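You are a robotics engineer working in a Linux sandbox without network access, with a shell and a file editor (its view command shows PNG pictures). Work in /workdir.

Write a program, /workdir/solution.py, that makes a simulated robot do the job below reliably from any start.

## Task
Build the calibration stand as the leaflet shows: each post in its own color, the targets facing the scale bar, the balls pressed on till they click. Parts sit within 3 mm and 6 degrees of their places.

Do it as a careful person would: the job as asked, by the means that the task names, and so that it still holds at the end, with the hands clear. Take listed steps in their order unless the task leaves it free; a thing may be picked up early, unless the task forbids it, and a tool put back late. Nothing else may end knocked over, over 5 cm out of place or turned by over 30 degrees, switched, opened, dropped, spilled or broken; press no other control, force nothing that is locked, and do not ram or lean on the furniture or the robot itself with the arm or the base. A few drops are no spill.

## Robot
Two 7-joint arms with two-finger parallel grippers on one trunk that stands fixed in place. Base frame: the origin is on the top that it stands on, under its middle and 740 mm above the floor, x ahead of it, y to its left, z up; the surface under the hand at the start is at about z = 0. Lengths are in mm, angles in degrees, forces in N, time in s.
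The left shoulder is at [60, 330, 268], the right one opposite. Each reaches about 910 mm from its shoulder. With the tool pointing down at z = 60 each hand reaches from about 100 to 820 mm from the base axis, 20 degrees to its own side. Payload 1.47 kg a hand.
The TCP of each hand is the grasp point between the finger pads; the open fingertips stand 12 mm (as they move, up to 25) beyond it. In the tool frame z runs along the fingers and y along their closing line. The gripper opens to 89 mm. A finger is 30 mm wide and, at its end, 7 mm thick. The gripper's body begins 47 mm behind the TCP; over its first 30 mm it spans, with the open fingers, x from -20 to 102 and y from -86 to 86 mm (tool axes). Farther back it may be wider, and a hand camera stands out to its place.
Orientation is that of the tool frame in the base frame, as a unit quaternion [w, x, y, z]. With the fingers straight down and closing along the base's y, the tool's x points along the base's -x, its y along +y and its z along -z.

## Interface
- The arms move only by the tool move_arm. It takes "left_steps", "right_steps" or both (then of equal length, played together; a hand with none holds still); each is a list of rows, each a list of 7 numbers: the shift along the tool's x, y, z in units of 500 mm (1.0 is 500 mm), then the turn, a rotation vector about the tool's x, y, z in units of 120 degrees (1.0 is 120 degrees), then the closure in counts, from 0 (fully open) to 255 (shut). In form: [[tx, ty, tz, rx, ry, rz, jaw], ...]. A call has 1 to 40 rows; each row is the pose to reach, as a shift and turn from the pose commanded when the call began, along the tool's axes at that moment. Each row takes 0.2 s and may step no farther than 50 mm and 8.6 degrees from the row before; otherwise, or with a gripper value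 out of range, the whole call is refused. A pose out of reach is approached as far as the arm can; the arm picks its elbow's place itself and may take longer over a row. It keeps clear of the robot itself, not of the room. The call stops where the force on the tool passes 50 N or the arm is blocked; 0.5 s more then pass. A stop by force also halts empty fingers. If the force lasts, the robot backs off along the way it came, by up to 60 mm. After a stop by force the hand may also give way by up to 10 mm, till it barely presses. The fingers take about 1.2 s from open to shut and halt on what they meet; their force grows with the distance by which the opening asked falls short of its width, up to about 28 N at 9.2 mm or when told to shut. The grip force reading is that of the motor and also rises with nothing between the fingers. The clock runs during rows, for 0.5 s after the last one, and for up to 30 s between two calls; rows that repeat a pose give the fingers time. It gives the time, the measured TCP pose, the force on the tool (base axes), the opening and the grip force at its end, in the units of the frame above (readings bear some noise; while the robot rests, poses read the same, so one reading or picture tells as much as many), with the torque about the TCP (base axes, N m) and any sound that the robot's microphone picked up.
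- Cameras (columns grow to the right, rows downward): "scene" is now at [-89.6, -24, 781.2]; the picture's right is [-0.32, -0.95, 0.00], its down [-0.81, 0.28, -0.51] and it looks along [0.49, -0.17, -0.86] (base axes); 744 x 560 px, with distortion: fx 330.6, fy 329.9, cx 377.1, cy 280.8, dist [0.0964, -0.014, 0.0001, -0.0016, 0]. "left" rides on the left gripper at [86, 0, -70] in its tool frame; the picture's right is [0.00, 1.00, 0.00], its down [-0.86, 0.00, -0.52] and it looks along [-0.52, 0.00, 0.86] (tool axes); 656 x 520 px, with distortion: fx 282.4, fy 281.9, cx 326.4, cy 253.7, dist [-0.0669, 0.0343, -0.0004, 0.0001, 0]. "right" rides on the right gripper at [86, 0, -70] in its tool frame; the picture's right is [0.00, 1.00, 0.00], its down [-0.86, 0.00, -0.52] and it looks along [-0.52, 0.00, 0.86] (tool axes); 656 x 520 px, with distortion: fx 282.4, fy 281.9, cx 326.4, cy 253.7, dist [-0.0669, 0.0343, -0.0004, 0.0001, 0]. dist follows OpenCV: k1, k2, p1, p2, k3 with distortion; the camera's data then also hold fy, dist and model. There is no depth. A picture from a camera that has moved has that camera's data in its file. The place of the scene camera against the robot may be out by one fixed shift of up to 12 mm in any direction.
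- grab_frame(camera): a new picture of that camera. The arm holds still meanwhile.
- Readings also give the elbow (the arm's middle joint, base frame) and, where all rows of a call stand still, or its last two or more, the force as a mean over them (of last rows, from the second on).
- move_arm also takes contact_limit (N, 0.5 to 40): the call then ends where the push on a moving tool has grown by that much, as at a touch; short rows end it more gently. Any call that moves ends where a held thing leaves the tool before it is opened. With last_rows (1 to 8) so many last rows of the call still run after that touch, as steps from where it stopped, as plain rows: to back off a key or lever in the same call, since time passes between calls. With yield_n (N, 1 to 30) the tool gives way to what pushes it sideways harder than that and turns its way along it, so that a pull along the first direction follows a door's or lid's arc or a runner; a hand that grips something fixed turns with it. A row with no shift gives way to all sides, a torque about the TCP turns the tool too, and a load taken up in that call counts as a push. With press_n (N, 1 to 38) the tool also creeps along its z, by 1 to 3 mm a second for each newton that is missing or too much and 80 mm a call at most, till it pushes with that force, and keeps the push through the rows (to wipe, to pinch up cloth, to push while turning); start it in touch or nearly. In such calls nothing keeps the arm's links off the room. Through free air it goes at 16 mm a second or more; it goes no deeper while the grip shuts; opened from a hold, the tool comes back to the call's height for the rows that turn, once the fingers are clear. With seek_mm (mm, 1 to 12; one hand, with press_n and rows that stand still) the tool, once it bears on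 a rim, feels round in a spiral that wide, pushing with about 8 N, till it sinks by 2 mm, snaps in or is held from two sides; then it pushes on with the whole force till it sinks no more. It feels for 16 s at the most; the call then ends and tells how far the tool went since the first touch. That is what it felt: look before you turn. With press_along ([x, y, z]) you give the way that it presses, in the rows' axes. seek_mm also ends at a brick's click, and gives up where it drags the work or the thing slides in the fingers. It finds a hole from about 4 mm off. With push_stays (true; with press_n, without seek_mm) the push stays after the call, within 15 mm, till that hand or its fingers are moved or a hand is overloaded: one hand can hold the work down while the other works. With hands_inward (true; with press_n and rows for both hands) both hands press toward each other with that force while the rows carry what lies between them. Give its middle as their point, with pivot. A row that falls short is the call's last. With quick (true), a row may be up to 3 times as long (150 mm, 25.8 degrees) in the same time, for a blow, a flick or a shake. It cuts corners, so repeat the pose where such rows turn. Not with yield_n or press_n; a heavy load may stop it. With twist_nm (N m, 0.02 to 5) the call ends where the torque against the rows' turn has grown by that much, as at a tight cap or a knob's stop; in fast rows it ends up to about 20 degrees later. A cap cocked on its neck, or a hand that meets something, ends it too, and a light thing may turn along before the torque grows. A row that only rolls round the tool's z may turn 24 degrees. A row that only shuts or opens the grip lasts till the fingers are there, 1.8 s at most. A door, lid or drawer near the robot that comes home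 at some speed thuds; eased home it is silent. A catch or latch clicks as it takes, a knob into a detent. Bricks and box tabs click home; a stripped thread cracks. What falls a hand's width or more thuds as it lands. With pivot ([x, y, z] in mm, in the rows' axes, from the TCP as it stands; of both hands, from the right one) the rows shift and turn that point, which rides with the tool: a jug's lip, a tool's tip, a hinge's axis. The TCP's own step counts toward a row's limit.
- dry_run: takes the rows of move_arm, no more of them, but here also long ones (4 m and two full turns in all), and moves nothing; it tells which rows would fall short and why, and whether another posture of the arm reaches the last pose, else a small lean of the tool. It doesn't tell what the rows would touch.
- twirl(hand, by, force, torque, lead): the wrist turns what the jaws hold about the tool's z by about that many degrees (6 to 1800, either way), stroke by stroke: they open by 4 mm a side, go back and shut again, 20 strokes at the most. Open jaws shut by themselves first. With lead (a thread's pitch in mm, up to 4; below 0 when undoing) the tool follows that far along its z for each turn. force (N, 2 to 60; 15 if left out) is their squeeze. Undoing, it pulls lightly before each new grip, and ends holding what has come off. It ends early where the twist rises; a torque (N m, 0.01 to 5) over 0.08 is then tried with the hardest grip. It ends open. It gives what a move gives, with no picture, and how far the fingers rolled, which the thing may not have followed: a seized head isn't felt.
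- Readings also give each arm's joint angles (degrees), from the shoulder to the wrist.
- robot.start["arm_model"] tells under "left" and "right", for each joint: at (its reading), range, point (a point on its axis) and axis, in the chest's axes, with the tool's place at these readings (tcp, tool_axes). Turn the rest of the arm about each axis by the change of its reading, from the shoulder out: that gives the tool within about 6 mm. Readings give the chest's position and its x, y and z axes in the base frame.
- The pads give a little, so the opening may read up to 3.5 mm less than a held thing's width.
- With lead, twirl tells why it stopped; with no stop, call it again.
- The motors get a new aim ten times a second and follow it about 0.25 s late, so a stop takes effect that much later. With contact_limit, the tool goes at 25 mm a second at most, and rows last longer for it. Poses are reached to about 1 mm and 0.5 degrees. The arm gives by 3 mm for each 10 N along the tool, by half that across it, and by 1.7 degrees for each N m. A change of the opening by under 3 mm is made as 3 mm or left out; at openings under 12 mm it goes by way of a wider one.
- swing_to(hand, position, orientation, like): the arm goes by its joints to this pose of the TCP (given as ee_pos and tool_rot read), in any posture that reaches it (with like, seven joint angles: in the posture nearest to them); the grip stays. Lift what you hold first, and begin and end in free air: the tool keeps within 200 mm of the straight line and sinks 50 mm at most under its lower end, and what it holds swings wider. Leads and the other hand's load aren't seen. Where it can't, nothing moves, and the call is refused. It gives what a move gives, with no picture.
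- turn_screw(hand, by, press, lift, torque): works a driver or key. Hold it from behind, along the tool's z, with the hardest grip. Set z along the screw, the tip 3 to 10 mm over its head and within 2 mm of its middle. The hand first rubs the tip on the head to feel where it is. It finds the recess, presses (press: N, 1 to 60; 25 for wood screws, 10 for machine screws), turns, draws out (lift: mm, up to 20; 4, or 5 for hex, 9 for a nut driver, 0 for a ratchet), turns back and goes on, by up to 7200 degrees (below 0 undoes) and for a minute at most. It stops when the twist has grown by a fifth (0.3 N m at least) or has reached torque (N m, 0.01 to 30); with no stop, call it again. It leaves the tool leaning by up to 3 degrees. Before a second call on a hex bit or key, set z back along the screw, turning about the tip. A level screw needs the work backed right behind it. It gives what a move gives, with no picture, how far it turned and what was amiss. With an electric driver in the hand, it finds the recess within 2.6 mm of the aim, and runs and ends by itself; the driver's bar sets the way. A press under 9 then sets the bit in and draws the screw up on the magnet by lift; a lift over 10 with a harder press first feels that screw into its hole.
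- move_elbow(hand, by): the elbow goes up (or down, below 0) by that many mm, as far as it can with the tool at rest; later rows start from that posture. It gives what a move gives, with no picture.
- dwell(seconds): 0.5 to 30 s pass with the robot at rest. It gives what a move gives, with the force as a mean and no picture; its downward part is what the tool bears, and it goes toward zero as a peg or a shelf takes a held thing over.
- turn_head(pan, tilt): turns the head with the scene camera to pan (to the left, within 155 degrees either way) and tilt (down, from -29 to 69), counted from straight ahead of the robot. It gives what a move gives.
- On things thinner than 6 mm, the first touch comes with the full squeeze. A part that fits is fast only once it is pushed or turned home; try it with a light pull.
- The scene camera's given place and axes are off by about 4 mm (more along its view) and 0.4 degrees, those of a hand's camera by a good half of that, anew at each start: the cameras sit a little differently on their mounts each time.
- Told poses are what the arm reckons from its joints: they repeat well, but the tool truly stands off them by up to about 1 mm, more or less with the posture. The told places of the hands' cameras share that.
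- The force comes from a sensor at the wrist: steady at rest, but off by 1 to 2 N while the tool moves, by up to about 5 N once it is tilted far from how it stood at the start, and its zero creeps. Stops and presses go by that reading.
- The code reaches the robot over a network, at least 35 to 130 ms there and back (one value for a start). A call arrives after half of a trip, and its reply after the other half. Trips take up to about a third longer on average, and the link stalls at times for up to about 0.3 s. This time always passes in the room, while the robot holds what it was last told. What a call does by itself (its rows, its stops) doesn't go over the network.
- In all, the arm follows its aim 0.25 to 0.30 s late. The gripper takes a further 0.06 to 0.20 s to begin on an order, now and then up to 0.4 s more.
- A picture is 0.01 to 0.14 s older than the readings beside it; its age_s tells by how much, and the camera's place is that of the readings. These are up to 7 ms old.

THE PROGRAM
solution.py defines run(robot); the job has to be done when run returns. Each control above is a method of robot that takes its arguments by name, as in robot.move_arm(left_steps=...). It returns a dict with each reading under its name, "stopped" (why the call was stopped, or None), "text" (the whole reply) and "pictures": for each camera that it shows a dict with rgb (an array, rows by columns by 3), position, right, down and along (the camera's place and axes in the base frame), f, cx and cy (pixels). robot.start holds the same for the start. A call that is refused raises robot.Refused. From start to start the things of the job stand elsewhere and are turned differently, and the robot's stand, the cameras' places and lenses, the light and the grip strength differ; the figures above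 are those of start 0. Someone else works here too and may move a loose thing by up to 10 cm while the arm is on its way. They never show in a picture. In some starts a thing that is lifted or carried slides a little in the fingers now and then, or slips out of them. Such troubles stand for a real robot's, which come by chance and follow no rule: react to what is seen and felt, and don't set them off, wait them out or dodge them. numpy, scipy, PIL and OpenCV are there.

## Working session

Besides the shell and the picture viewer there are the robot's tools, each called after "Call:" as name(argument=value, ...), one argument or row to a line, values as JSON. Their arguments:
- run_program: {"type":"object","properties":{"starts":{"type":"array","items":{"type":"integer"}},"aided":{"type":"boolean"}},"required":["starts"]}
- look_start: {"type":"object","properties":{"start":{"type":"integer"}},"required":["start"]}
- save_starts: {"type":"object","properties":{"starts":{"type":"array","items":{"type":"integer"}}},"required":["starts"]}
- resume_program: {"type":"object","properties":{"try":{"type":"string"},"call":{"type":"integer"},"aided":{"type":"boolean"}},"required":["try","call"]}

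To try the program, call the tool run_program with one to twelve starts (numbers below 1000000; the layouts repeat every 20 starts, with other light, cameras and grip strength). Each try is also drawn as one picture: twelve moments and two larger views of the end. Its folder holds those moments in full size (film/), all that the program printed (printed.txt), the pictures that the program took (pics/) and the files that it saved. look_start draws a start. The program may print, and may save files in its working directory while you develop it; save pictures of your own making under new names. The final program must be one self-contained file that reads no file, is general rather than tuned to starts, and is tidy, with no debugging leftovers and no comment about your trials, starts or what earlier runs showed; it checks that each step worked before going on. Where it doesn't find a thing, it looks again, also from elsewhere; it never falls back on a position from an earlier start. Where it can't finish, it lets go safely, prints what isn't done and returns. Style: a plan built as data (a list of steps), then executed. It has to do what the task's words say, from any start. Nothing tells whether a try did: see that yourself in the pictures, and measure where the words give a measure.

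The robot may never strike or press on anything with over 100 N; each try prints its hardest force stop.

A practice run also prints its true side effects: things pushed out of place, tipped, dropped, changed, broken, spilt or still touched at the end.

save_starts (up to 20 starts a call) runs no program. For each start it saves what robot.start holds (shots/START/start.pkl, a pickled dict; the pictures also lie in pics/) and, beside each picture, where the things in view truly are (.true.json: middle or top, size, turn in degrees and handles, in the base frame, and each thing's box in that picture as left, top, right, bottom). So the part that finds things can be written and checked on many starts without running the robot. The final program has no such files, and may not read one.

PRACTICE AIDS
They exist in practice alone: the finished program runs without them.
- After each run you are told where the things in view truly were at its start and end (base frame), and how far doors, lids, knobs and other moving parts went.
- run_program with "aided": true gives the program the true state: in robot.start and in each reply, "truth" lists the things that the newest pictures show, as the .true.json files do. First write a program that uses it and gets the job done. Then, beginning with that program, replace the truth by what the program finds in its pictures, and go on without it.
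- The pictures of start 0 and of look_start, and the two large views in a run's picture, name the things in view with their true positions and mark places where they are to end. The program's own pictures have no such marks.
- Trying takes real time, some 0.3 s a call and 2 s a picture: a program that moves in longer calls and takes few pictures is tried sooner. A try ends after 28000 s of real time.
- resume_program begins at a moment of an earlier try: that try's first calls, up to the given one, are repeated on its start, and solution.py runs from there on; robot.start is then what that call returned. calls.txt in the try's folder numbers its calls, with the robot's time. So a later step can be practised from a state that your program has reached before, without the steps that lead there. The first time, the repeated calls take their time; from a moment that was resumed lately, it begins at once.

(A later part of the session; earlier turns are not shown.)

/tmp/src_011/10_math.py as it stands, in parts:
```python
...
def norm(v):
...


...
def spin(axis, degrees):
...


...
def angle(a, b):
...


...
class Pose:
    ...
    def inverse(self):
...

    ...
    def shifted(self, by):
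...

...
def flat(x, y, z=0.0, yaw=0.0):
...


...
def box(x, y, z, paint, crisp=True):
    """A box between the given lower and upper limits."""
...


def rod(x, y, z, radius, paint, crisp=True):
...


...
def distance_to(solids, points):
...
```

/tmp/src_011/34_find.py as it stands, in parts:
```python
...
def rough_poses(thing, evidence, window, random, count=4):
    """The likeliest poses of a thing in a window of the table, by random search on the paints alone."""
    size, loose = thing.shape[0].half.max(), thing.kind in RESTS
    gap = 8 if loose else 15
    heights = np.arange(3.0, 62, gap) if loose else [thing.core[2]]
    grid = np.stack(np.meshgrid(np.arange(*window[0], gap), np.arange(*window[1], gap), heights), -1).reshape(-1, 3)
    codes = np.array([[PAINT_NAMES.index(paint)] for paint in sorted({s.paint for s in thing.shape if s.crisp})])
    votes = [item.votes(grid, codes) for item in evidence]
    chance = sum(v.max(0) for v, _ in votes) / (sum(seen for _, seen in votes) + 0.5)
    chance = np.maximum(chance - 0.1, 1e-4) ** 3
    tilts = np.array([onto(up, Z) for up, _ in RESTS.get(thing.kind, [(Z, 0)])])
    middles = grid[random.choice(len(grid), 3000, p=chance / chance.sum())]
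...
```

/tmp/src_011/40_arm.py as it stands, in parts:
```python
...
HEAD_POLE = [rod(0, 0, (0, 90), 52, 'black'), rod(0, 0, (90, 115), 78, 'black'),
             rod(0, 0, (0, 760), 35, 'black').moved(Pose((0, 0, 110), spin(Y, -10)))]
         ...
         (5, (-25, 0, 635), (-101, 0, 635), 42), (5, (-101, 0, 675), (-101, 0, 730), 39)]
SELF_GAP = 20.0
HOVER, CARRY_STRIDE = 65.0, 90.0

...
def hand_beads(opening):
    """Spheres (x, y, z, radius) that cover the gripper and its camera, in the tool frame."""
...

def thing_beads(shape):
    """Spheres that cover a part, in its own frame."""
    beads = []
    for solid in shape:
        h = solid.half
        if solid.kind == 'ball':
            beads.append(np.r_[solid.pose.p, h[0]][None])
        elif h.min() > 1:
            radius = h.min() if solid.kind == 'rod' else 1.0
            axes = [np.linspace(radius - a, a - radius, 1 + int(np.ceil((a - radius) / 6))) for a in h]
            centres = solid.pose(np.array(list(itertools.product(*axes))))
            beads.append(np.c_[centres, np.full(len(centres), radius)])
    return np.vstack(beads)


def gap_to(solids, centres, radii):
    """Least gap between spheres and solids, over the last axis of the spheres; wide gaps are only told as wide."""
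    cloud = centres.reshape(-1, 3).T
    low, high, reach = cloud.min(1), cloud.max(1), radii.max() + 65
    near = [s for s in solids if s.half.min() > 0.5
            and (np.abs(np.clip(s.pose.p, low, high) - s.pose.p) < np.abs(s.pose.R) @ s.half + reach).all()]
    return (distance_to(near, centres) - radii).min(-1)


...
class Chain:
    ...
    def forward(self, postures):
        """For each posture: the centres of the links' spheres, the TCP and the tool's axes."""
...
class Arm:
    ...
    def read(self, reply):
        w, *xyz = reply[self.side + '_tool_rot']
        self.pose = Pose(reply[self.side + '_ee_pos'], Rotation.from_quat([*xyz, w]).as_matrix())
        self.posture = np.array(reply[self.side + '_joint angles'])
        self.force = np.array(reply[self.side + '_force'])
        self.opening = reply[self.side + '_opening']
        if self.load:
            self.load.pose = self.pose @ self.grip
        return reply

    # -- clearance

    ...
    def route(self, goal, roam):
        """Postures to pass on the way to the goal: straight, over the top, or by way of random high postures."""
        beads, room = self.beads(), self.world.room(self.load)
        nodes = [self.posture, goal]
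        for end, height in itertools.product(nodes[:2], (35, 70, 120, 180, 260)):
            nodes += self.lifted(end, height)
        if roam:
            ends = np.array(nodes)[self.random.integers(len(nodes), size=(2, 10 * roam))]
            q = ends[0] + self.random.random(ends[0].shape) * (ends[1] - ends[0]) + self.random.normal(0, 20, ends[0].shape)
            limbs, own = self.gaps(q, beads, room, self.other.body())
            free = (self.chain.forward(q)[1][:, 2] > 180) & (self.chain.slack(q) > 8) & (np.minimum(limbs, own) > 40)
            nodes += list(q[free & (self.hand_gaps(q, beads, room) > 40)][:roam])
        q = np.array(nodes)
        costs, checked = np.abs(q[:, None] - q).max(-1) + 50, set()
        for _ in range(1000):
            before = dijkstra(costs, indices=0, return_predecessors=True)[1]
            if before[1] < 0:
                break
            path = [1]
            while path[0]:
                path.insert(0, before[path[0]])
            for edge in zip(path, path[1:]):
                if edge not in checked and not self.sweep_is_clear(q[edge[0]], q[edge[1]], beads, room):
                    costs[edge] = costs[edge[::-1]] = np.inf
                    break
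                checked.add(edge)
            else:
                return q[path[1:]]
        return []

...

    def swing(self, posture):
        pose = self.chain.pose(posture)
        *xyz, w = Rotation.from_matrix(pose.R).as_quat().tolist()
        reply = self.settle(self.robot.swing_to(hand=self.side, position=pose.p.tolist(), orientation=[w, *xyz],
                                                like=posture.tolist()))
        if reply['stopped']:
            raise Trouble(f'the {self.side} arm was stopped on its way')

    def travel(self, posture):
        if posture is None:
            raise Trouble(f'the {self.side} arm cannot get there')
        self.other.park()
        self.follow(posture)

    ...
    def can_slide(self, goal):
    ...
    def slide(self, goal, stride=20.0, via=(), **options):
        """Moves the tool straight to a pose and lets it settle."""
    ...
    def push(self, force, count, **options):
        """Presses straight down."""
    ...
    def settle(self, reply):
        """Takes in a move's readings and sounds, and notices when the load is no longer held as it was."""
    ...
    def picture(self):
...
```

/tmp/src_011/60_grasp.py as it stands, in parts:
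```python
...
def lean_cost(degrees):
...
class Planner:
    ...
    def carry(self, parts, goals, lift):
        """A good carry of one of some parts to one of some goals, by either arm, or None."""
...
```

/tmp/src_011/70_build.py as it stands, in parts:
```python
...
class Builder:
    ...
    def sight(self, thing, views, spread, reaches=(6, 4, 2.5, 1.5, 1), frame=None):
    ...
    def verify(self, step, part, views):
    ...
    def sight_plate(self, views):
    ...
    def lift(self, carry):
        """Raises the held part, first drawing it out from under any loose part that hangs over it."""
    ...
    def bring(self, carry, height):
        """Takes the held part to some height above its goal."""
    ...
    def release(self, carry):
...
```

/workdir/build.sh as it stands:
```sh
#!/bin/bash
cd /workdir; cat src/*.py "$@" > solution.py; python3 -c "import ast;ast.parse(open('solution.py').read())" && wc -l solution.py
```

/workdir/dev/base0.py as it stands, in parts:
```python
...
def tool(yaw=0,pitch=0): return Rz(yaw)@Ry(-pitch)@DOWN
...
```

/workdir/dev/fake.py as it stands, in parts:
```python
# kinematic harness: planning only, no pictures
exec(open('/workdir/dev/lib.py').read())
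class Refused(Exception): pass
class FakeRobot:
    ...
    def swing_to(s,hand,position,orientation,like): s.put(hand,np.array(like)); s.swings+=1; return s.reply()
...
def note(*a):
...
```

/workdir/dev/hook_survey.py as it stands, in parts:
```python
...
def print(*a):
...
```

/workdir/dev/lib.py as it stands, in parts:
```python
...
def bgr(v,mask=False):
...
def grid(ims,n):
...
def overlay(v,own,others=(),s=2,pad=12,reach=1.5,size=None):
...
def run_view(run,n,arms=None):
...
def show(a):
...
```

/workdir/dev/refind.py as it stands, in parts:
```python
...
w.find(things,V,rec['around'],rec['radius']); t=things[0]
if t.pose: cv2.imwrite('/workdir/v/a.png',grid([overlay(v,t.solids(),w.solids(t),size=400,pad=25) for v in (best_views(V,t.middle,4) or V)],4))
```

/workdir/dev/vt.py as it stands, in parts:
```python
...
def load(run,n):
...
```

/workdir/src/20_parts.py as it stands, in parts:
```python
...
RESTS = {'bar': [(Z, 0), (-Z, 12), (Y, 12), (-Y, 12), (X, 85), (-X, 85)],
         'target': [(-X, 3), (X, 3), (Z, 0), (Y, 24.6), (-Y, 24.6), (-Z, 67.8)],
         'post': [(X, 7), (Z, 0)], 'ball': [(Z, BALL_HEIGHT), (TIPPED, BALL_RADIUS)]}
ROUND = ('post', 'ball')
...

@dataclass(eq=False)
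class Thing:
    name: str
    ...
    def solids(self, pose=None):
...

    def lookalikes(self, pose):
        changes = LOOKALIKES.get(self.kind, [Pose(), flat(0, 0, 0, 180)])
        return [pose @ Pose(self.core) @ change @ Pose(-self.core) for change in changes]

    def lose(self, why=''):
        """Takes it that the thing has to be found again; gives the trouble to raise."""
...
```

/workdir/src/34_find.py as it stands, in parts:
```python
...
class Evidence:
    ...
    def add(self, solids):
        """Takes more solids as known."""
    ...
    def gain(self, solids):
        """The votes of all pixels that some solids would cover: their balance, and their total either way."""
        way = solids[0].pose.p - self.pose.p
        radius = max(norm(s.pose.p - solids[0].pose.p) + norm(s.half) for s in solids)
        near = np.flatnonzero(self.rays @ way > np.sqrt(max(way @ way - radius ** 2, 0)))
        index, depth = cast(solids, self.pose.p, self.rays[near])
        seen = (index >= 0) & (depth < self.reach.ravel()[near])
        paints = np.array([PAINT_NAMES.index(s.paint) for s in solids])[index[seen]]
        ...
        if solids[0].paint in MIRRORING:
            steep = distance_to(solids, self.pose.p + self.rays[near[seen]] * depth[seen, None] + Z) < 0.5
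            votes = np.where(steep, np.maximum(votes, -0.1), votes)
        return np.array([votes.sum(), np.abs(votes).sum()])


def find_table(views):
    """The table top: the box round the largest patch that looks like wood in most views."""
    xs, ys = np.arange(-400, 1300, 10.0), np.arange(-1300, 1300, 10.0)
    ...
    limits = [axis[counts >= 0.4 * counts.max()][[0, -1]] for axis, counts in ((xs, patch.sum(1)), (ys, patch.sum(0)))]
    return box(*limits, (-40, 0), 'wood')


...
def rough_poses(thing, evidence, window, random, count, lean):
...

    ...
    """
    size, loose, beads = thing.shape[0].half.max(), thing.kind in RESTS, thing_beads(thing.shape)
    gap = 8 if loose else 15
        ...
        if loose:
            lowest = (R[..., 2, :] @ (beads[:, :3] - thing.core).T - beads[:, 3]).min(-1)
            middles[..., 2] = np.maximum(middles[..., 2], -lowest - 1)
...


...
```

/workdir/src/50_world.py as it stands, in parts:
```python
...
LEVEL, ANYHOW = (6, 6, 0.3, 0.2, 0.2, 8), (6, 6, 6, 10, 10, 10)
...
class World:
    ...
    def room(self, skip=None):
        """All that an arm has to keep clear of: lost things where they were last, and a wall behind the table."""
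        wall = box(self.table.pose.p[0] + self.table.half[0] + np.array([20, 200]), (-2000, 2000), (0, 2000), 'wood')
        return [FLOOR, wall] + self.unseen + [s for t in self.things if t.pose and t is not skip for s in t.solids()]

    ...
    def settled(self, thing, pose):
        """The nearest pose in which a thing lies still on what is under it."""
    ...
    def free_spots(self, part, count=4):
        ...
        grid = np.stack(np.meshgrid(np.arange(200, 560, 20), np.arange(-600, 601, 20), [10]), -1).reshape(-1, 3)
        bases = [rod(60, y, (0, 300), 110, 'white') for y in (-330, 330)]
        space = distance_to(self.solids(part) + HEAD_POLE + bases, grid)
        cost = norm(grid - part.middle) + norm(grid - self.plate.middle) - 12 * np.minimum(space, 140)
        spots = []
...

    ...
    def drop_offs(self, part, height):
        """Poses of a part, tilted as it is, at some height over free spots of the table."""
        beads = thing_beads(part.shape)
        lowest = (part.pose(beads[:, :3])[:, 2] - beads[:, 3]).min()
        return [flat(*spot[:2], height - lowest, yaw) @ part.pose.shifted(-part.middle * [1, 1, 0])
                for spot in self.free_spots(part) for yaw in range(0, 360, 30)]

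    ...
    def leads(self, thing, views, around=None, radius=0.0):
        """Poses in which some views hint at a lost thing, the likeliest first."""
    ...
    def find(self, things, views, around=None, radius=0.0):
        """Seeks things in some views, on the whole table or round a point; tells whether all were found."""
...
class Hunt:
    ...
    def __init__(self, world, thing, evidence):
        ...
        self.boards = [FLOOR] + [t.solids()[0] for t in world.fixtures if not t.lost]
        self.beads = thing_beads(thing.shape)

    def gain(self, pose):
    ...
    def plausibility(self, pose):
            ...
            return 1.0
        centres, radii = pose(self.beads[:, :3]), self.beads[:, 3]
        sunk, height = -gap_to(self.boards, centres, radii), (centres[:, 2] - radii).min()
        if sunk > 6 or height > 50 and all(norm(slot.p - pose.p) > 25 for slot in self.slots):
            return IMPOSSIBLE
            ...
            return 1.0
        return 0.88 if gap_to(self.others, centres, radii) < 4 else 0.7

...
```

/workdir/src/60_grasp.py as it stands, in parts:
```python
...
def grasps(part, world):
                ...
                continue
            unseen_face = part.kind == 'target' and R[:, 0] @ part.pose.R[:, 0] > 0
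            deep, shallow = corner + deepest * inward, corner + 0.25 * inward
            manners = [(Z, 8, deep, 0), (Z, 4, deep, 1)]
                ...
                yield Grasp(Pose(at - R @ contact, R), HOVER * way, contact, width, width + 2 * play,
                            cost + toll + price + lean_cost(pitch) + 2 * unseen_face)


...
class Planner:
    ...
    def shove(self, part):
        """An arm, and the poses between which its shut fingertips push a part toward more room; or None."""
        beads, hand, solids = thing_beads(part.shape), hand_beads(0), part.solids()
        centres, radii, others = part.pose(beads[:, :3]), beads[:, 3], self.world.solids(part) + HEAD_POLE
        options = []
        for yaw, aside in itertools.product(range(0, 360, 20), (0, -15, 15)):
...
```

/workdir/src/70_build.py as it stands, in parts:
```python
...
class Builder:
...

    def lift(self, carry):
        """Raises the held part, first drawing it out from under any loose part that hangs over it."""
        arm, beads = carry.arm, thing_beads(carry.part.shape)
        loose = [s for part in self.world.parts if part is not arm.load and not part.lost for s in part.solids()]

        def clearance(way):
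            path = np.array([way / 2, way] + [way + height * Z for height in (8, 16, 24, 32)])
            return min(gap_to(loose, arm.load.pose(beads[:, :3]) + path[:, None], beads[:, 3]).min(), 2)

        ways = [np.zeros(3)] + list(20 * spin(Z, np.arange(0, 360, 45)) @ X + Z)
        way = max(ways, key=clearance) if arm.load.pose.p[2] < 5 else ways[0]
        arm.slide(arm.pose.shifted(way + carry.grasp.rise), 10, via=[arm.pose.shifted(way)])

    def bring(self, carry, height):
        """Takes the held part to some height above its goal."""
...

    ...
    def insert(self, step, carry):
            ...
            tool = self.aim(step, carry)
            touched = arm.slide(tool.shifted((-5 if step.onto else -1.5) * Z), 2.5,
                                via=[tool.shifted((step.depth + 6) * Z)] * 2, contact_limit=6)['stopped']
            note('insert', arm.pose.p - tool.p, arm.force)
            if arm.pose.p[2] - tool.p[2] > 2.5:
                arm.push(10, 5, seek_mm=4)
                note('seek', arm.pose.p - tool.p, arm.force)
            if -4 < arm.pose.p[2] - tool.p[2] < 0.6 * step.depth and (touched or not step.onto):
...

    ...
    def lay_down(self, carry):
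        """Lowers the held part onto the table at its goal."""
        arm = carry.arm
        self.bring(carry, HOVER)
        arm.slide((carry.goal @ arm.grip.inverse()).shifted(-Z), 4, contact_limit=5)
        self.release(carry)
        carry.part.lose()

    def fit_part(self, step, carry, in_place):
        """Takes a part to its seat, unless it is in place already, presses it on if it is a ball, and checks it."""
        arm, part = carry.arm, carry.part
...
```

View /workdir/v/c.png

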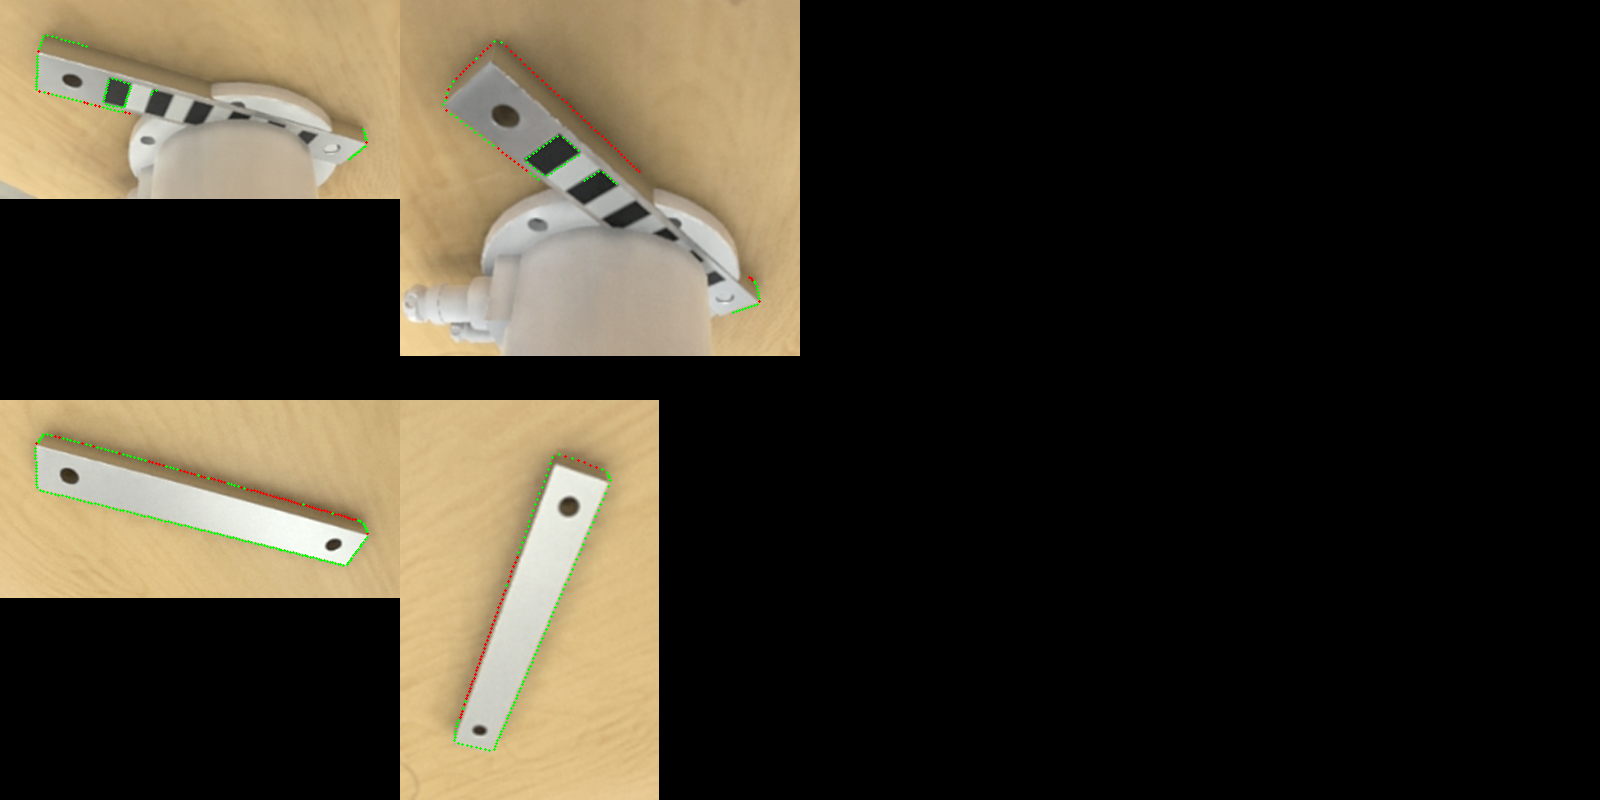

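```bash
cd /workdir && sed -n 222,275p runs/011_start37/log.txt | grep -v "dwell\|swing" | cut -c1-220
```

```text
  candidate scale bar [323.  492.8  11.9] z[-0. -0. -1.] yaw-47.9 seen 378 share 0.79 2115 0.65 1.0 
found scale bar [323.  492.8  11.9] z[-0. -0. -1.] yaw-47.9 seen 378 share 0.79 
detour scale bar left [327.9 487.5  30.3] z[-0.47  0.52 -0.71] yaw132.0 [364.4 480.   92.2] z[-0.71 -0.   -0.71] yaw-0.0 sca9 
 [175] t487 move_ l  [338.7, 503.9, 128.7] F [0.3, 0.6, 0.0] op 40.5   
 [178] picture left 
sight scale bar #178 [323.2 493.2  11.8] z[-0. -0. -1.] yaw-48.0 seen 195 share 1.00   moved [ 0.2  0.4 -0. ] [-0.  -0.  -0.1]
 [180] t496 move_ l {'contact_limit': 12} [327.6, 487.5, 74.9] F [0.1, 0.5, 0.4] op 40.5   
 [181] t498 move_ l {'contact_limit': 8} [328.4, 488.4, 30.5] F [0.1, 0.4, 0.4] op 40.5   
 [182] t501 move_ l  [328.3, 488.3, 30.5] F [-0.3, 0.5, 1.0] op 23.9   
 [183] picture left 
sight scale bar #183 [323.4 493.9  11.7] z[ 0.   -0.01 -1.  ] yaw-48.0 seen 184 share 1.00   moved [ 0.2  0.7 -0.1] [-0.3 -0.3 -0. ]
 [184] t504 move_ l  [328.0, 487.9, 95.5] F [0.1, 0.6, -1.2] op 23.9   
 [187] t514 move_ l {'contact_limit': 5} [365.1, 479.5, 92.3] F [-0.6, 0.5, 1.5] op 23.9   
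 [188] t516 move_ l  [365.1, 479.5, 91.3] F [-0.2, 0.9, -0.1] op 40.5   
 [189] t518 move_ l  [365.8, 479.0, 156.5] F [-0.3, 1.0, 0.0] op 40.5   
 [192] t524 move_ l  [418.9, 478.7, 213.6] F [0.0, 0.7, 0.0] op 88.8   
 [193] picture left 
 [196] picture left 
leads scale bar [193, 196] (array([318., 694.,  23.]), 33) (array([485., 681.,  37.]), 19) 
 [199] picture left 
 [202] picture left 
find 14 scale bar [199, 202] [317.88 694.21  23.05] 40 
 [205] picture left 
find 15 scale bar [199, 205] [485.38 681.41  37.12] 40 
 [208] picture left 
 [211] picture left 
 [214] picture left 
 [217] picture left 
 [222] picture right 
 [225] picture right 
 [228] picture right 
 [231] picture right 
leads scale bar [193, 196, 199, 202, 205, 208, 211, 214, 217, 222, 225, 228, 231] (array([ 628., -197.,   24.]), 159) (array([ 606., -134.,   35.]), 110) (array([ 610., -201.,   18.]), 99) (array([ 595., -144.,   36.]), 
 [234] picture right 
 [237] picture right 
find 16 scale bar [234, 237] [ 628.41 -197.45   23.68] 40 
```

```bash
cd /workdir && export OMP_NUM_THREADS=1 OPENBLAS_NUM_THREADS=1; cat > dev/t_x.py <<'EOF'
exec(open('/workdir/dev/lib.py').read())
VERBOSE=True
V=[run_view('011_start37',n) for n in (193,196)]; w=V[0].w; bar=w.things[6]; print(show(bar.pose),bar.middle)
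last=bar.pose
for seed in range(3):
    bar.pose=last if seed==0 else None; bar.lost=True
    for v in V: v.number=0
    ps=w.leads(bar,V,np.r_[last(bar.core)[:2],20],260)
bar.pose=last
w.find([bar],V,last(bar.core),60)
cv2.imwrite('/workdir/v/a.png',grid([overlay(v,bar.solids(),w.solids(bar),size=400,pad=25) for v in V]+[bgr(V[0])],4))
EOF
python3 dev/t_x.py | cut -c1-250
```

```text
[346.4 479.4  84.8] z[-1.  0.  0.] yaw5.0 [340.36 479.44  84.85]
leads scale bar [0, 0] (array([435., 698.,  20.]), 56) (array([454., 697.,  20.]), 51) (array([405., 697.,  20.]), 40) (array([379., 697.,  21.]), 32) (array([293., 700.,  17.]), 30) (array([360., 695.,  24.]), 28)
leads scale bar [0, 0] (array([329., 689.,  27.]), 33) (array([484., 690.,  30.]), 33) (array([304., 698.,  20.]), 31) (array([369., 688.,  32.]), 23) (array([302., 679.,  41.]), 20) (array([501., 682.,  26.]), 19)
leads scale bar [0, 0] (array([468., 695.,  24.]), 47) (array([449., 697.,  23.]), 45) (array([371., 699.,  19.]), 32) (array([312., 700.,  14.]), 28) (array([289., 704.,  14.]), 28) (array([495., 693.,  18.]), 27)
  candidate scale bar [347.4 479.5  85. ] z[-1.   -0.03  0.  ] yaw-3.7 seen 376 share 0.92 6 0.02 1.0
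  candidate scale bar [347.4 479.5  85. ] z[-1.   -0.03  0.  ] yaw-3.7 seen 376 share 0.92 6 0.02 1.0
```

View /workdir/v/a.png

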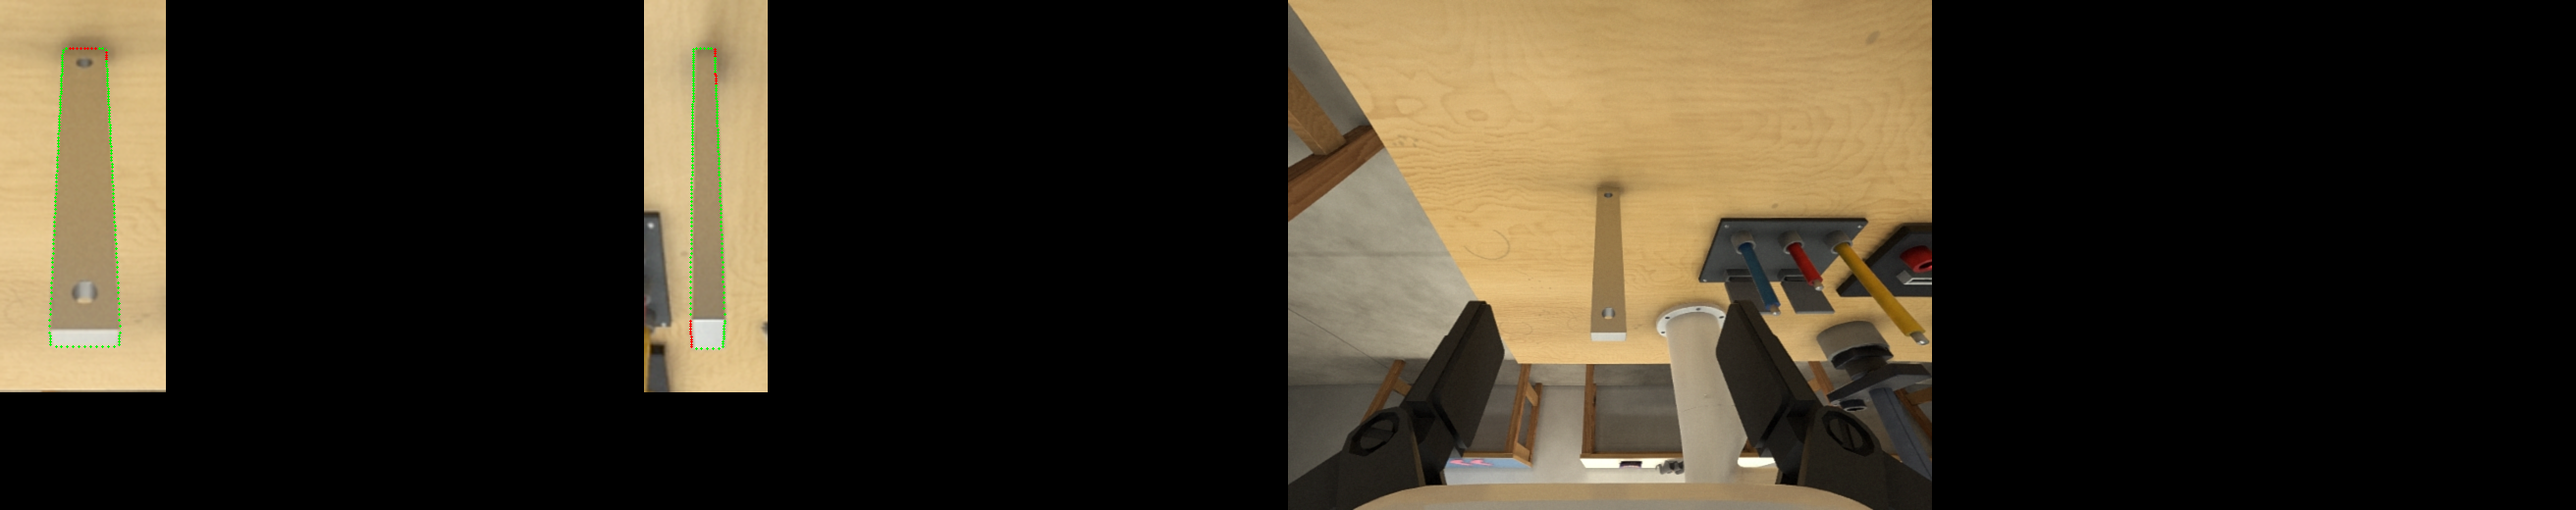

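```bash
cd /workdir && python3 - <<'EOF'
def sub(f,a,b,n=1):
    s=open('src/'+f).read(); assert s.count(a)>=1,(f,a); assert n!=1 or s.count(a)==1,(f,a,s.count(a)); open('src/'+f,'w').write(s.replace(a,b))
sub('34_find.py',"np.maximum(votes, -0.1)","np.maximum(votes, 0)")
# routes: short for the hand too, and low with a load
sub('40_arm.py',"""        q = np.array(nodes)
        costs, checked = np.abs(q[:, None] - q).max(-1) + 50, set()
""","""        q = np.array(nodes)
        p = self.chain.forward(q)[1]
        costs, checked = np.abs(q[:, None] - q).max(-1) + 50 + norm(p[:, None] - p) / (2 if self.load else 10), set()
""")
sub('40_arm.py','''    def swing(self, posture):
        pose = self.chain.pose(posture)
        *xyz, w = Rotation.from_matrix(pose.R).as_quat().tolist()
        reply = self.settle(self.robot.swing_to(hand=self.side, position=pose.p.tolist(), orientation=[w, *xyz],
                                                like=posture.tolist()))
        if reply['stopped']:
''','''    def swing(self, posture):
        """Goes to a posture by the joints; where that is refused, a short way is gone straight."""
        pose = self.chain.pose(posture)
        *xyz, w = Rotation.from_matrix(pose.R).as_quat().tolist()
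        try:
            reply = self.settle(self.robot.swing_to(hand=self.side, position=pose.p.tolist(),
                                                    orientation=[w, *xyz], like=posture.tolist()))
        except self.robot.Refused:
            if norm(pose.p - self.pose.p) > 190 or np.abs(posture - self.posture).max() > 45 or not self.can_slide(pose):
                raise
            reply = self.slide(pose, contact_limit=15)
        if reply['stopped']:
''')
sub('40_arm.py',"SELF_GAP = 20.0\n","ARM_BASES = [rod(60, y, (0, 300), 67, 'white') for y in (-330, 330)]\nSELF_GAP = 20.0\n")
sub('50_world.py',"""        bases = [rod(60, y, (0, 300), 110, 'white') for y in (-330, 330)]
        space = distance_to(self.solids(part) + HEAD_POLE + bases, grid)
""","""        space = np.minimum(distance_to(self.solids(part) + HEAD_POLE, grid), distance_to(ARM_BASES, grid) - 45)
""")
# collar in sight
sub('60_grasp.py',"""            unseen_face = part.kind == 'target' and R[:, 0] @ part.pose.R[:, 0] > 0
""","")
sub('60_grasp.py',"cost + toll + price + lean_cost(pitch) + 2 * unseen_face)","cost + toll + price + lean_cost(pitch) + blindness(part, R))")
sub('60_grasp.py','''@dataclass(eq=False)
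class Grasp:''','''def blindness(part, R):
    """The cost of tool axes from which the hand's camera would miss a target's face or a ball's collar."""
    if part.kind == 'ball':
        return 8 * (angle(R @ (X - Z), part.pose.R[:, 2]) < 28)
    return 2 * (part.kind == 'target' and R[:, 0] @ part.pose.R[:, 0] > 0)


@dataclass(eq=False)
class Grasp:''')
# lift
s=open('src/70_build.py').read(); a=s.index("    def lift(self, carry):"); b=s.index("    def bring(self")
s=s[:a]+'''    def lift(self, carry):
        """Raises the held part; one that lies on the table is first drawn out from under whatever hangs over it."""
        arm, part = carry.arm, carry.part
        beads, solids = arm.beads(), self.world.solids(part) + HEAD_POLE + ARM_BASES

        def ease(way):
            path = np.array([way / 2, way] + [way + height * Z for height in (8, 16, 24, 32)])
            return min(gap_to(solids, arm.pose(beads[:, :3]) + path[:, None], beads[:, 3]).min(), 0) - norm(way) / 20

        ways = [np.zeros(3)] + [length * way + Z for length in (20, 50, 100) for way in spin(Z, range(0, 360, 30)) @ X]
        way = max(ways, key=ease) if part.lowest < 4 else ways[0]
        arm.slide(arm.pose.shifted(way + carry.grasp.rise), 10, via=[arm.pose.shifted(way)])

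'''+s[b:]
open('src/70_build.py','w').write(s)
sub('70_build.py',"""            touched = arm.slide(tool.shifted((-5 if step.onto else -1.5) * Z), 2.5,
                                via=[tool.shifted((step.depth + 6) * Z)] * 2, contact_limit=6)['stopped']
            note('insert', arm.pose.p - tool.p, arm.force)
            if arm.pose.p[2] - tool.p[2] > 2.5:
                arm.push(10, 5, seek_mm=4)
""","""            beyond, via = tool.shifted((-5 if step.onto else -1.5) * Z), [tool.shifted((step.depth + 6) * Z)] * 2
            touched = arm.slide(beyond, 2.5, via, contact_limit=6)['stopped']
            note('insert', arm.pose.p - tool.p, arm.force)
            if arm.pose.p[2] - tool.p[2] > 2.5:
                touched = arm.slide(beyond, 2.5, contact_limit=6)['stopped']
                note('again', arm.pose.p - tool.p, arm.force)
            if arm.pose.p[2] - tool.p[2] > 2.5:
                arm.push(10, 5, seek_mm=4)
""")
sub('70_build.py',"""        self.release(carry)
        self.verify(step, part, [arm.picture()])
""","""        self.release(carry)
        views = [arm.picture()]
        self.sight_plate(views)
        self.verify(step, part, views)
""")
sub('70_build.py','''        """Lowers the held part onto the table at its goal."""
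        arm = carry.arm
        self.bring(carry, HOVER)
        arm.slide((carry.goal @ arm.grip.inverse()).shifted(-Z), 4, contact_limit=5)
        self.release(carry)
        carry.part.lose()
''','''        """Lowers the held part onto the table at its goal, and sees whether it has stayed there."""
        arm, part = carry.arm, carry.part
        self.bring(carry, HOVER)
        arm.slide((carry.goal @ arm.grip.inverse()).shifted(-Z), 4, contact_limit=5)
        self.release(carry)
        part.pose = self.world.settled(part, part.pose)
        match = self.sight(part, [arm.picture()], LEVEL)
        if match.share > 0.85 and match.seen > 100 and part.kind not in ROUND:
            part.pose = match.pose
        else:
            part.lose()
''')
# beads and lowest as properties of a thing
s=open('src/40_arm.py').read(); a=s.index("def thing_beads(shape):"); b=s.index("def gap_to(")
s=s[:a]+s[b:]; open('src/40_arm.py','w').write(s)
sub('20_parts.py','''    def lookalikes(self, pose):
''','''    @functools.cached_property
    def beads(self):
        """Spheres (x, y, z, radius) that cover it, in its own frame."""
        beads = []
        for solid in self.shape:
            h = solid.half
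            if solid.kind == 'ball':
                beads.append(np.r_[solid.pose.p, h[0]][None])
            elif h.min() > 1:
                radius = h.min() if solid.kind == 'rod' else 1.0
                axes = [np.linspace(radius - a, a - radius, 1 + int(np.ceil((a - radius) / 6))) for a in h]
                centres = solid.pose(np.array(list(itertools.product(*axes))))
                beads.append(np.c_[centres, np.full(len(centres), radius)])
        return np.vstack(beads)

    def spheres(self, pose=None):
        """The centres and radii of its beads where it is, or in some other pose."""
        return (pose or self.pose)(self.beads[:, :3]), self.beads[:, 3]

    def lowest(self, pose=None):
        centres, radii = self.spheres(pose)
        return (centres[:, 2] - radii).min()

    def lookalikes(self, pose):
''')
sub('70_build.py',"part.lowest < 4","part.lowest() < 4")
sub('34_find.py',"thing.kind in RESTS, thing_beads(thing.shape)","thing.kind in RESTS, thing.beads")
sub('34_find.py',"""    size, loose, beads = thing.shape[0].half.max(), thing.kind in RESTS, thing.beads
""","""    size, loose = thing.shape[0].half.max(), thing.kind in RESTS
""")
sub('34_find.py',"(beads[:, :3] - thing.core).T - beads[:, 3])","(thing.beads[:, :3] - thing.core).T - thing.beads[:, 3])")
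sub('40_arm.py',"""        if self.load:
            held = thing_beads(self.load.shape)
            beads = np.vstack([beads, np.c_[self.grip(held[:, :3]), held[:, 3]]])
        return beads
""","""        return np.vstack([beads, np.column_stack(self.load.spheres(self.grip))]) if self.load else beads
""")
sub('50_world.py',"""        beads = thing_beads(part.shape)
        lowest = (part.pose(beads[:, :3])[:, 2] - beads[:, 3]).min()
        return [flat(*spot[:2], height - lowest, yaw)""","""        return [flat(*spot[:2], height - part.lowest(), yaw)""")
sub('50_world.py',"""        self.beads = thing_beads(thing.shape)
""","")
sub('50_world.py',"""        centres, radii = pose(self.beads[:, :3]), self.beads[:, 3]
        sunk, height = -gap_to(self.boards, centres, radii), (centres[:, 2] - radii).min()
        if sunk > 6 or height > 50 and""","""        sunk = -gap_to(self.boards, *self.thing.spheres(pose))
        if sunk > 6 or self.thing.lowest(pose) > 50 and""")
sub('50_world.py',"gap_to(self.others, centres, radii) < 4","gap_to(self.others, *self.thing.spheres(pose)) < 4")
sub('60_grasp.py',"""        beads, hand, solids = thing_beads(part.shape), hand_beads(0), part.solids()
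        centres, radii, others = part.pose(beads[:, :3]), beads[:, 3], self.world.solids(part) + HEAD_POLE
""","""        hand, solids, others = hand_beads(0), part.solids(), self.world.solids(part) + HEAD_POLE
        centres, radii = part.spheres()
""")
EOF
grep -n "thing_beads" src/*.py dev/*.py | cut -c1-150; export OMP_NUM_THREADS=1 OPENBLAS_NUM_THREADS=1;  python3 dev/t_x.py | cut -c1-200; cat dev/fake.py dev/fall.py
```

```text
dev/fall.py:9:    step=PLAN[k]; part=next(p for p in w.parts if p.name==step.part and not p.seated); beads=thing_beads(part.shape); others=w.solids(pa
[346.4 479.4  84.8] z[-1.  0.  0.] yaw5.0 [340.36 479.44  84.85]
leads scale bar [0, 0] (array([340., 479.,  85.]), 168) (array([435., 698.,  20.]), 59) (array([454., 697.,  20.]), 55) (array([405., 697.,  20.]), 45) (array([496., 679.,  31.]), 45) (array([379., 69
leads scale bar [0, 0] (array([484., 690.,  30.]), 47) (array([329., 689.,  27.]), 37) (array([501., 682.,  26.]), 36) (array([304., 698.,  20.]), 33) (array([369., 688.,  32.]), 24) (array([302., 679
leads scale bar [0, 0] (array([468., 695.,  24.]), 52) (array([449., 697.,  23.]), 46) (array([478., 686.,  26.]), 43) (array([495., 693.,  18.]), 37) (array([312., 700.,  14.]), 34) (array([371., 699
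  candidate scale bar [347.4 479.5  85. ] z[-1.   -0.03  0.  ] yaw-3.7 seen 376 share 0.92 171 0.99 1.0
found scale bar [347.4 479.5  85. ] z[-1.   -0.03  0.  ] yaw-3.7 seen 376 share 0.92
# kinematic harness: planning only, no pictures
exec(open('/workdir/dev/lib.py').read())
class Refused(Exception): pass
class FakeRobot:
    Refused=Refused
    def __init__(s,st):
        s.start=pickle.load(open(f'/workdir/shots/{st%20}/start.pkl','rb')); s.state={k:v for k,v in s.start.items() if k!='pictures'}; s.n=0; s.zmax=0; s.swings=0
        s.ch={h:Chain(s.start['arm_model'][h],np.array(s.start['chest position'])) for h in('left','right')}; s.width=0
    def put(s,h,q):
        p=s.ch[h].pose(q); *xyz,w=Rotation.from_matrix(p.R).as_quat(); s.state.update({h+'_joint angles':list(q),h+'_ee_pos':list(p.p),h+'_tool_rot':[w,*xyz]})
    def reply(s,stopped=None,text=''): s.n+=1; return dict(s.state,stopped=stopped,text=text)
    def swing_to(s,hand,position,orientation,like): s.put(hand,np.array(like)); s.swings+=1; return s.reply()
    def dwell(s,seconds): return s.reply()
    def dry_run(s,**k): return s.reply()
    def move_arm(s,**k):
        h='left' if 'left_steps' in k else 'right'; row=np.array(k[h+'_steps'][-1]); q=np.array(s.state[h+'_joint angles'])
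        if row[:6].any():
            Q=s.ch[h].postures(s.ch[h].pose(q).nudged(row[:6]*np.repeat([500,120],3)),1.0)
            if len(Q): s.put(h,Q[norm(Q-q).argmin()])
            else: print('   UNREACHABLE slide')
        s.state[h+'_opening']=88.9*(1-row[6]/255) if row[6]<255 else s.width
        return s.reply(text='snap' if 'press_n' in k else '')
def fake_builder(st):
    r=FakeRobot(st); b=Builder(r); w=b.world; T=[true_pose(t) for t in truth(st) if true_pose(t)]
    for th in w.things:
        c=[p for n,p in T if n==th.name]
        if c: th.pose=c[0]; T=[x for x in T if x[1] is not c[0]]
    P=w.plate.pose; w.rack.pose=P@flat(20,255); w.strip.pose=P@flat(55,-255); w.fixtures[4].pose=P@flat(376,-557); w.fixtures[5].pose=P@flat(365,584)
    for th,xy in zip(w.parts[4:],[(35,0),(35,-60),(35,60),(-35,40),(-35,-40)]): th.pose=w.rack.pose@flat(*xy,9)
    for th in w.parts[1:4]: th.pose=th.pose or P@flat(-100,-200,29)
    for th in w.things: th.lost=False
    w.table=box((-48,P.p[0]+520),(P.p[1]-695,P.p[1]+695),(-40,0),'wood'); w.unseen=[]; b.scout.ready=True
    for a in b.arms: a.slide(a.pose.shifted(max(0,340-a.pose.p[2])*Z),40)
    def sight(thing,views,*a,**k): return Match(Pose(thing.pose.p,thing.pose.R),100,1.0)
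    def pick(carry,_p=b.pick): r.width=carry.grasp.width-1; _p(carry)
    def insert(step,carry): carry.arm.slide(b.aim(step,carry))
    def search(thing): thing.lost=False; b.scout.look_round(thing.middle,(330,200))
    b.sight=sight; b.check_facing=lambda *a:0; b.pick=pick; b.insert=insert; b.scout.search=search
    def lay_down(carry,_l=b.lay_down): _l(carry); carry.part.pose=w.settled(carry.part,carry.part.pose)
    b.lay_down=lay_down; W[:]=[w]
    return b
class Pic:
    def __init__(s,arm): s.arm=arm; s.pose=arm.pose@arm.mount
Arm.picture=lambda s:Pic(s)
OUT=[]; W=[]
def note(*a):
    if a[0] in('carry','detour'): OUT.append(f"{'DETOUR ' if a[0]=='detour' else ''}{a[2][0]}{angle(a[3].R[:,2],-Z):.0f}/{angle(a[4].R[:,2],-Z):.0f}:{a[5]}")
    if a[0]=='shove':
        OUT.append(f"DETOUR-SHOVE{a[2][0]}{angle(a[3].R[:,2],-Z):.0f}"); a[1].pose=W[0].settled(a[1],a[1].pose.shifted((a[4].p-a[3].p)*.9))
    if VERBOSE: print(*[show(x) for x in a])
if __name__=='__main__' and sys.argv[0].endswith('fake.py'):
    for st in map(int,sys.argv[1:]):
        t=time.time(); b=fake_builder(st); OUT.clear(); ok=b.build(); b.withdraw(); print(st,ok,*OUT,'swings',b.robot.swings,'cpu',round(time.time()-t),flush=True)
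# usage: fall.py first count [kind]   planning from random fallen poses
import sys; A=sys.argv[1:]; sys.argv=['x']
exec(open('/workdir/dev/fake.py').read())
def scene(seed,kind=None):
    rnd=np.random.default_rng(seed); b=fake_builder(int(rnd.integers(20))); w=b.world
    ks=[i for i,s in enumerate(PLAN) if not kind or kind in s.part]; k=rnd.choice(ks)
    for s in PLAN[:k]:
        p=next(p for p in w.parts if p.name==s.part and not p.seated); p.pose,p.seated=s.goals(w.plate)[0],s
    step=PLAN[k]; part=next(p for p in w.parts if p.name==step.part and not p.seated); beads=thing_beads(part.shape); others=w.solids(part)+HEAD_POLE+[rod(60,y,(0,300),62,'white') for y in(-330,330)]
    rests={'bar':[0,0,1,2,3],'target':[0,0,0,1,1,1,3,4,5],'post':[0],'ball':[1]}[part.kind]; r=rnd.choice(rests); lean=rnd.random()<.3 and part.kind!='ball'
    while True:
        xy=part.middle+(step.goals(w.plate)[0].p-part.middle)*rnd.random()+rnd.normal(size=3)*(90 if part.kind=='ball' else 50)
        R=spin(Z,rnd.uniform(0,360))@onto(RESTS[part.kind][r][0],Z)
        if lean: R=spin(spin(Z,rnd.uniform(0,360))@X,rnd.uniform(5,40))@R
        p=Pose(xy-R@part.core,R); c=p(beads[:,:3]); p=p.shifted((-(c[:,2]-beads[:,3]).min())*Z)
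        fl=w.floor_under(p(part.core))
        if not lean or rnd.random()<.5: p=p.shifted(fl*Z)
        c=p(beads[:,:3]); g=gap_to(others,c,beads[:,3])
        if lean:
            hi=c[:,2]-beads[:,3]>c[:,2].min()-beads[:,3].max()+4
            if g>-.5 and hi.any() and gap_to(others,c[hi],beads[hi,3])<1 and w.floor_under(c[c[:,2].argmin()])>(c[:,2]-beads[:,3]).min()-1: break
        elif g>-.5: break
    part.pose=p; return b,step,part,r,lean
if A:
  for seed in (range(int(A[0]),int(A[0])+int(A[1])) if A[0]!='-' else map(int,A[1].split(','))):
    b,step,part,r,lean=scene(seed,A[2] if len(A)>2 else None); OUT.clear(); t=time.time(); at=b.world.plate.pose.local(part.middle).round(); why=''
    for n in range(8):
        try:
            b.perform([s for s in b.open_steps() if s.stage==step.stage])
            for p in b.world.parts: p.lost=False
            if part.seated: break
        except Trouble as e:
            why+=str(e)+'; '
            for p in b.world.parts: p.lost=False
            if 'no way to take' in why: break
            b.free_hands()
    ok=part.seated
    if not ok or 'DETOUR' in ''.join(OUT) or why or A[0]=='-': print(seed,b.world.plate.pose.p[:2].round(),'ok ' if ok else 'BAD',part.name,'rest',r,'lean'*lean,at,*OUT,why,f'{time.time()-t:.0f}s',flush=True)
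```

```bash
cd /workdir && python3 - <<'EOF'
def sub(f,a,b,n=1):
    s=open('src/'+f).read(); assert s.count(a)>=1,(f,a); assert n!=1 or s.count(a)==1,(f,a,s.count(a)); open('src/'+f,'w').write(s.replace(a,b))
sub('34_find.py',"    return box(*limits, (-40, 0), 'wood')","    return box(*np.add(limits, (15, -15)), (-40, 0), 'wood')")
sub('34_find.py','''"""The table top: the box round the largest patch that looks like wood in most views."""''','''"""The table top, less its rim: the box within the largest patch that looks like wood in most views."""''')
sub('50_world.py',"np.array([20, 200])","np.array([35, 200])")
EOF
sed -i 's/beads=thing_beads(part.shape)/beads=part.beads/' dev/fall.py
export OMP_NUM_THREADS=1 OPENBLAS_NUM_THREADS=1
(timeout 560 python3 dev/regress.py -late 010_start21 010_start22 010_start23 010_start26 010_start27 010_start28 010_start29 011_start33 011_start34 011_start39 011_start25 > /tmp/reg1.txt 2>&1 &) ; timeout 560 python3 dev/fake.py $(seq 0 19) 2>&1 | cut -c1-200; sleep 5; cat /tmp/reg1.txt | cut -c1-200
```

```text
0 True r0/0:2.9 r0/0:0.5 r0/0:0.1 r0/0:0.2 r0/0:0.3 l0/0:0.4 r0/0:0.4 r12/12:4.1 r12/12:3.5 swings 65 cpu 28
1 True l0/0:7.2 l0/0:0.5 l0/0:1.1 l0/0:0.1 l0/0:0.2 l0/0:0.3 l0/0:0.3 r0/0:0.4 r0/0:0.4 swings 63 cpu 11
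2 True r0/0:2.8 r0/0:0.8 r0/0:0.2 r0/0:0.1 r0/0:0.2 l0/0:0.4 r0/0:0.5 r0/0:1.2 r12/12:2.6 swings 62 cpu 48
3 True r12/12:6.1 r0/0:1.3 r0/0:0.1 r0/0:0.2 r0/0:0.3 l0/0:0.4 r12/12:3.7 r0/0:0.4 l24/24:6.5 swings 70 cpu 33
4 True r0/0:2.7 r0/0:0.4 r24/24:6.8 r12/12:1.7 r24/24:6.1 l0/0:0.6 l0/0:0.2 r0/0:1.1 r0/0:0.4 swings 71 cpu 43
5 True l0/0:2.4 l0/0:0.5 l0/0:1.1 l0/0:0.1 l0/0:0.2 l0/0:0.3 l0/0:0.2 r0/0:1.0 r12/12:3.4 swings 60 cpu 30
6 True r0/0:2.3 r0/0:0.4 r0/0:0.3 r0/0:0.3 r12/12:2.1 l0/0:1.3 l0/0:0.4 r0/0:0.4 r0/0:2.2 swings 64 cpu 59
7 True r12/12:4.4 r0/0:0.5 r24/24:6.8 r12/12:1.7 r24/24:6.0 l0/0:0.6 l0/0:0.4 r0/0:0.6 r0/0:0.5 swings 69 cpu 51
8 True l0/0:4.6 l0/0:1.6 l0/0:1.7 l0/0:0.3 l0/0:0.2 l0/0:0.3 l0/0:0.1 r0/0:1.1 l12/12:2.0 swings 65 cpu 21
9 True l0/0:5.0 l12/12:5.7 l24/24:5.8 l0/0:0.9 l12/12:2.2 l12/12:2.2 l0/0:0.2 r0/0:2.1 r0/0:0.5 swings 64 cpu 42
10 True l12/12:5.7 l12/12:3.5 l12/12:2.7 l0/0:0.2 l0/0:0.5 l0/0:0.6 l0/0:0.2 r12/12:2.2 r0/0:0.3 swings 65 cpu 15
11 True l0/0:3.1 l12/12:2.8 l12/12:2.7 l0/0:0.2 l0/0:0.5 l0/0:0.6 l0/0:0.2 r0/0:1.4 r12/12:3.9 swings 68 cpu 31
12 True l0/0:3.8 l24/24:4.9 l12/12:7.8 l0/0:1.2 l0/0:1.5 l12/12:2.2 l0/0:0.7 r12/12:4.7 r24/24:6.4 swings 62 cpu 59
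13 True r0/0:3.3 r0/0:4.3 r12/12:5.3 r0/0:0.4 r24/24:3.9 l0/0:1.1 l0/0:0.4 r0/0:0.5 r0/0:1.1 swings 63 cpu 50
010_start21 4s sca86/98
     11:scale bar d8 a88 [ 172.5 -332.4   -0.4] z[-0.03  0.    1.  ] yaw-90.9 0.84
010_start22 0s
010_start23 0s
010_start26 0s
010_start27 0s
010_start28 6s sca86/99 tar96/92
010_start29 2s blu97/89
011_start33 3s bal89/98 bal100/98
011_start34 0s
011_start39 0s
011_start25 7s sca95/95 tar96/91 blu92/78
```

```bash
cd /workdir && pkill -f dev/fake.py; ./build.sh dev/spy.py
```

```text
2140 solution.py
```

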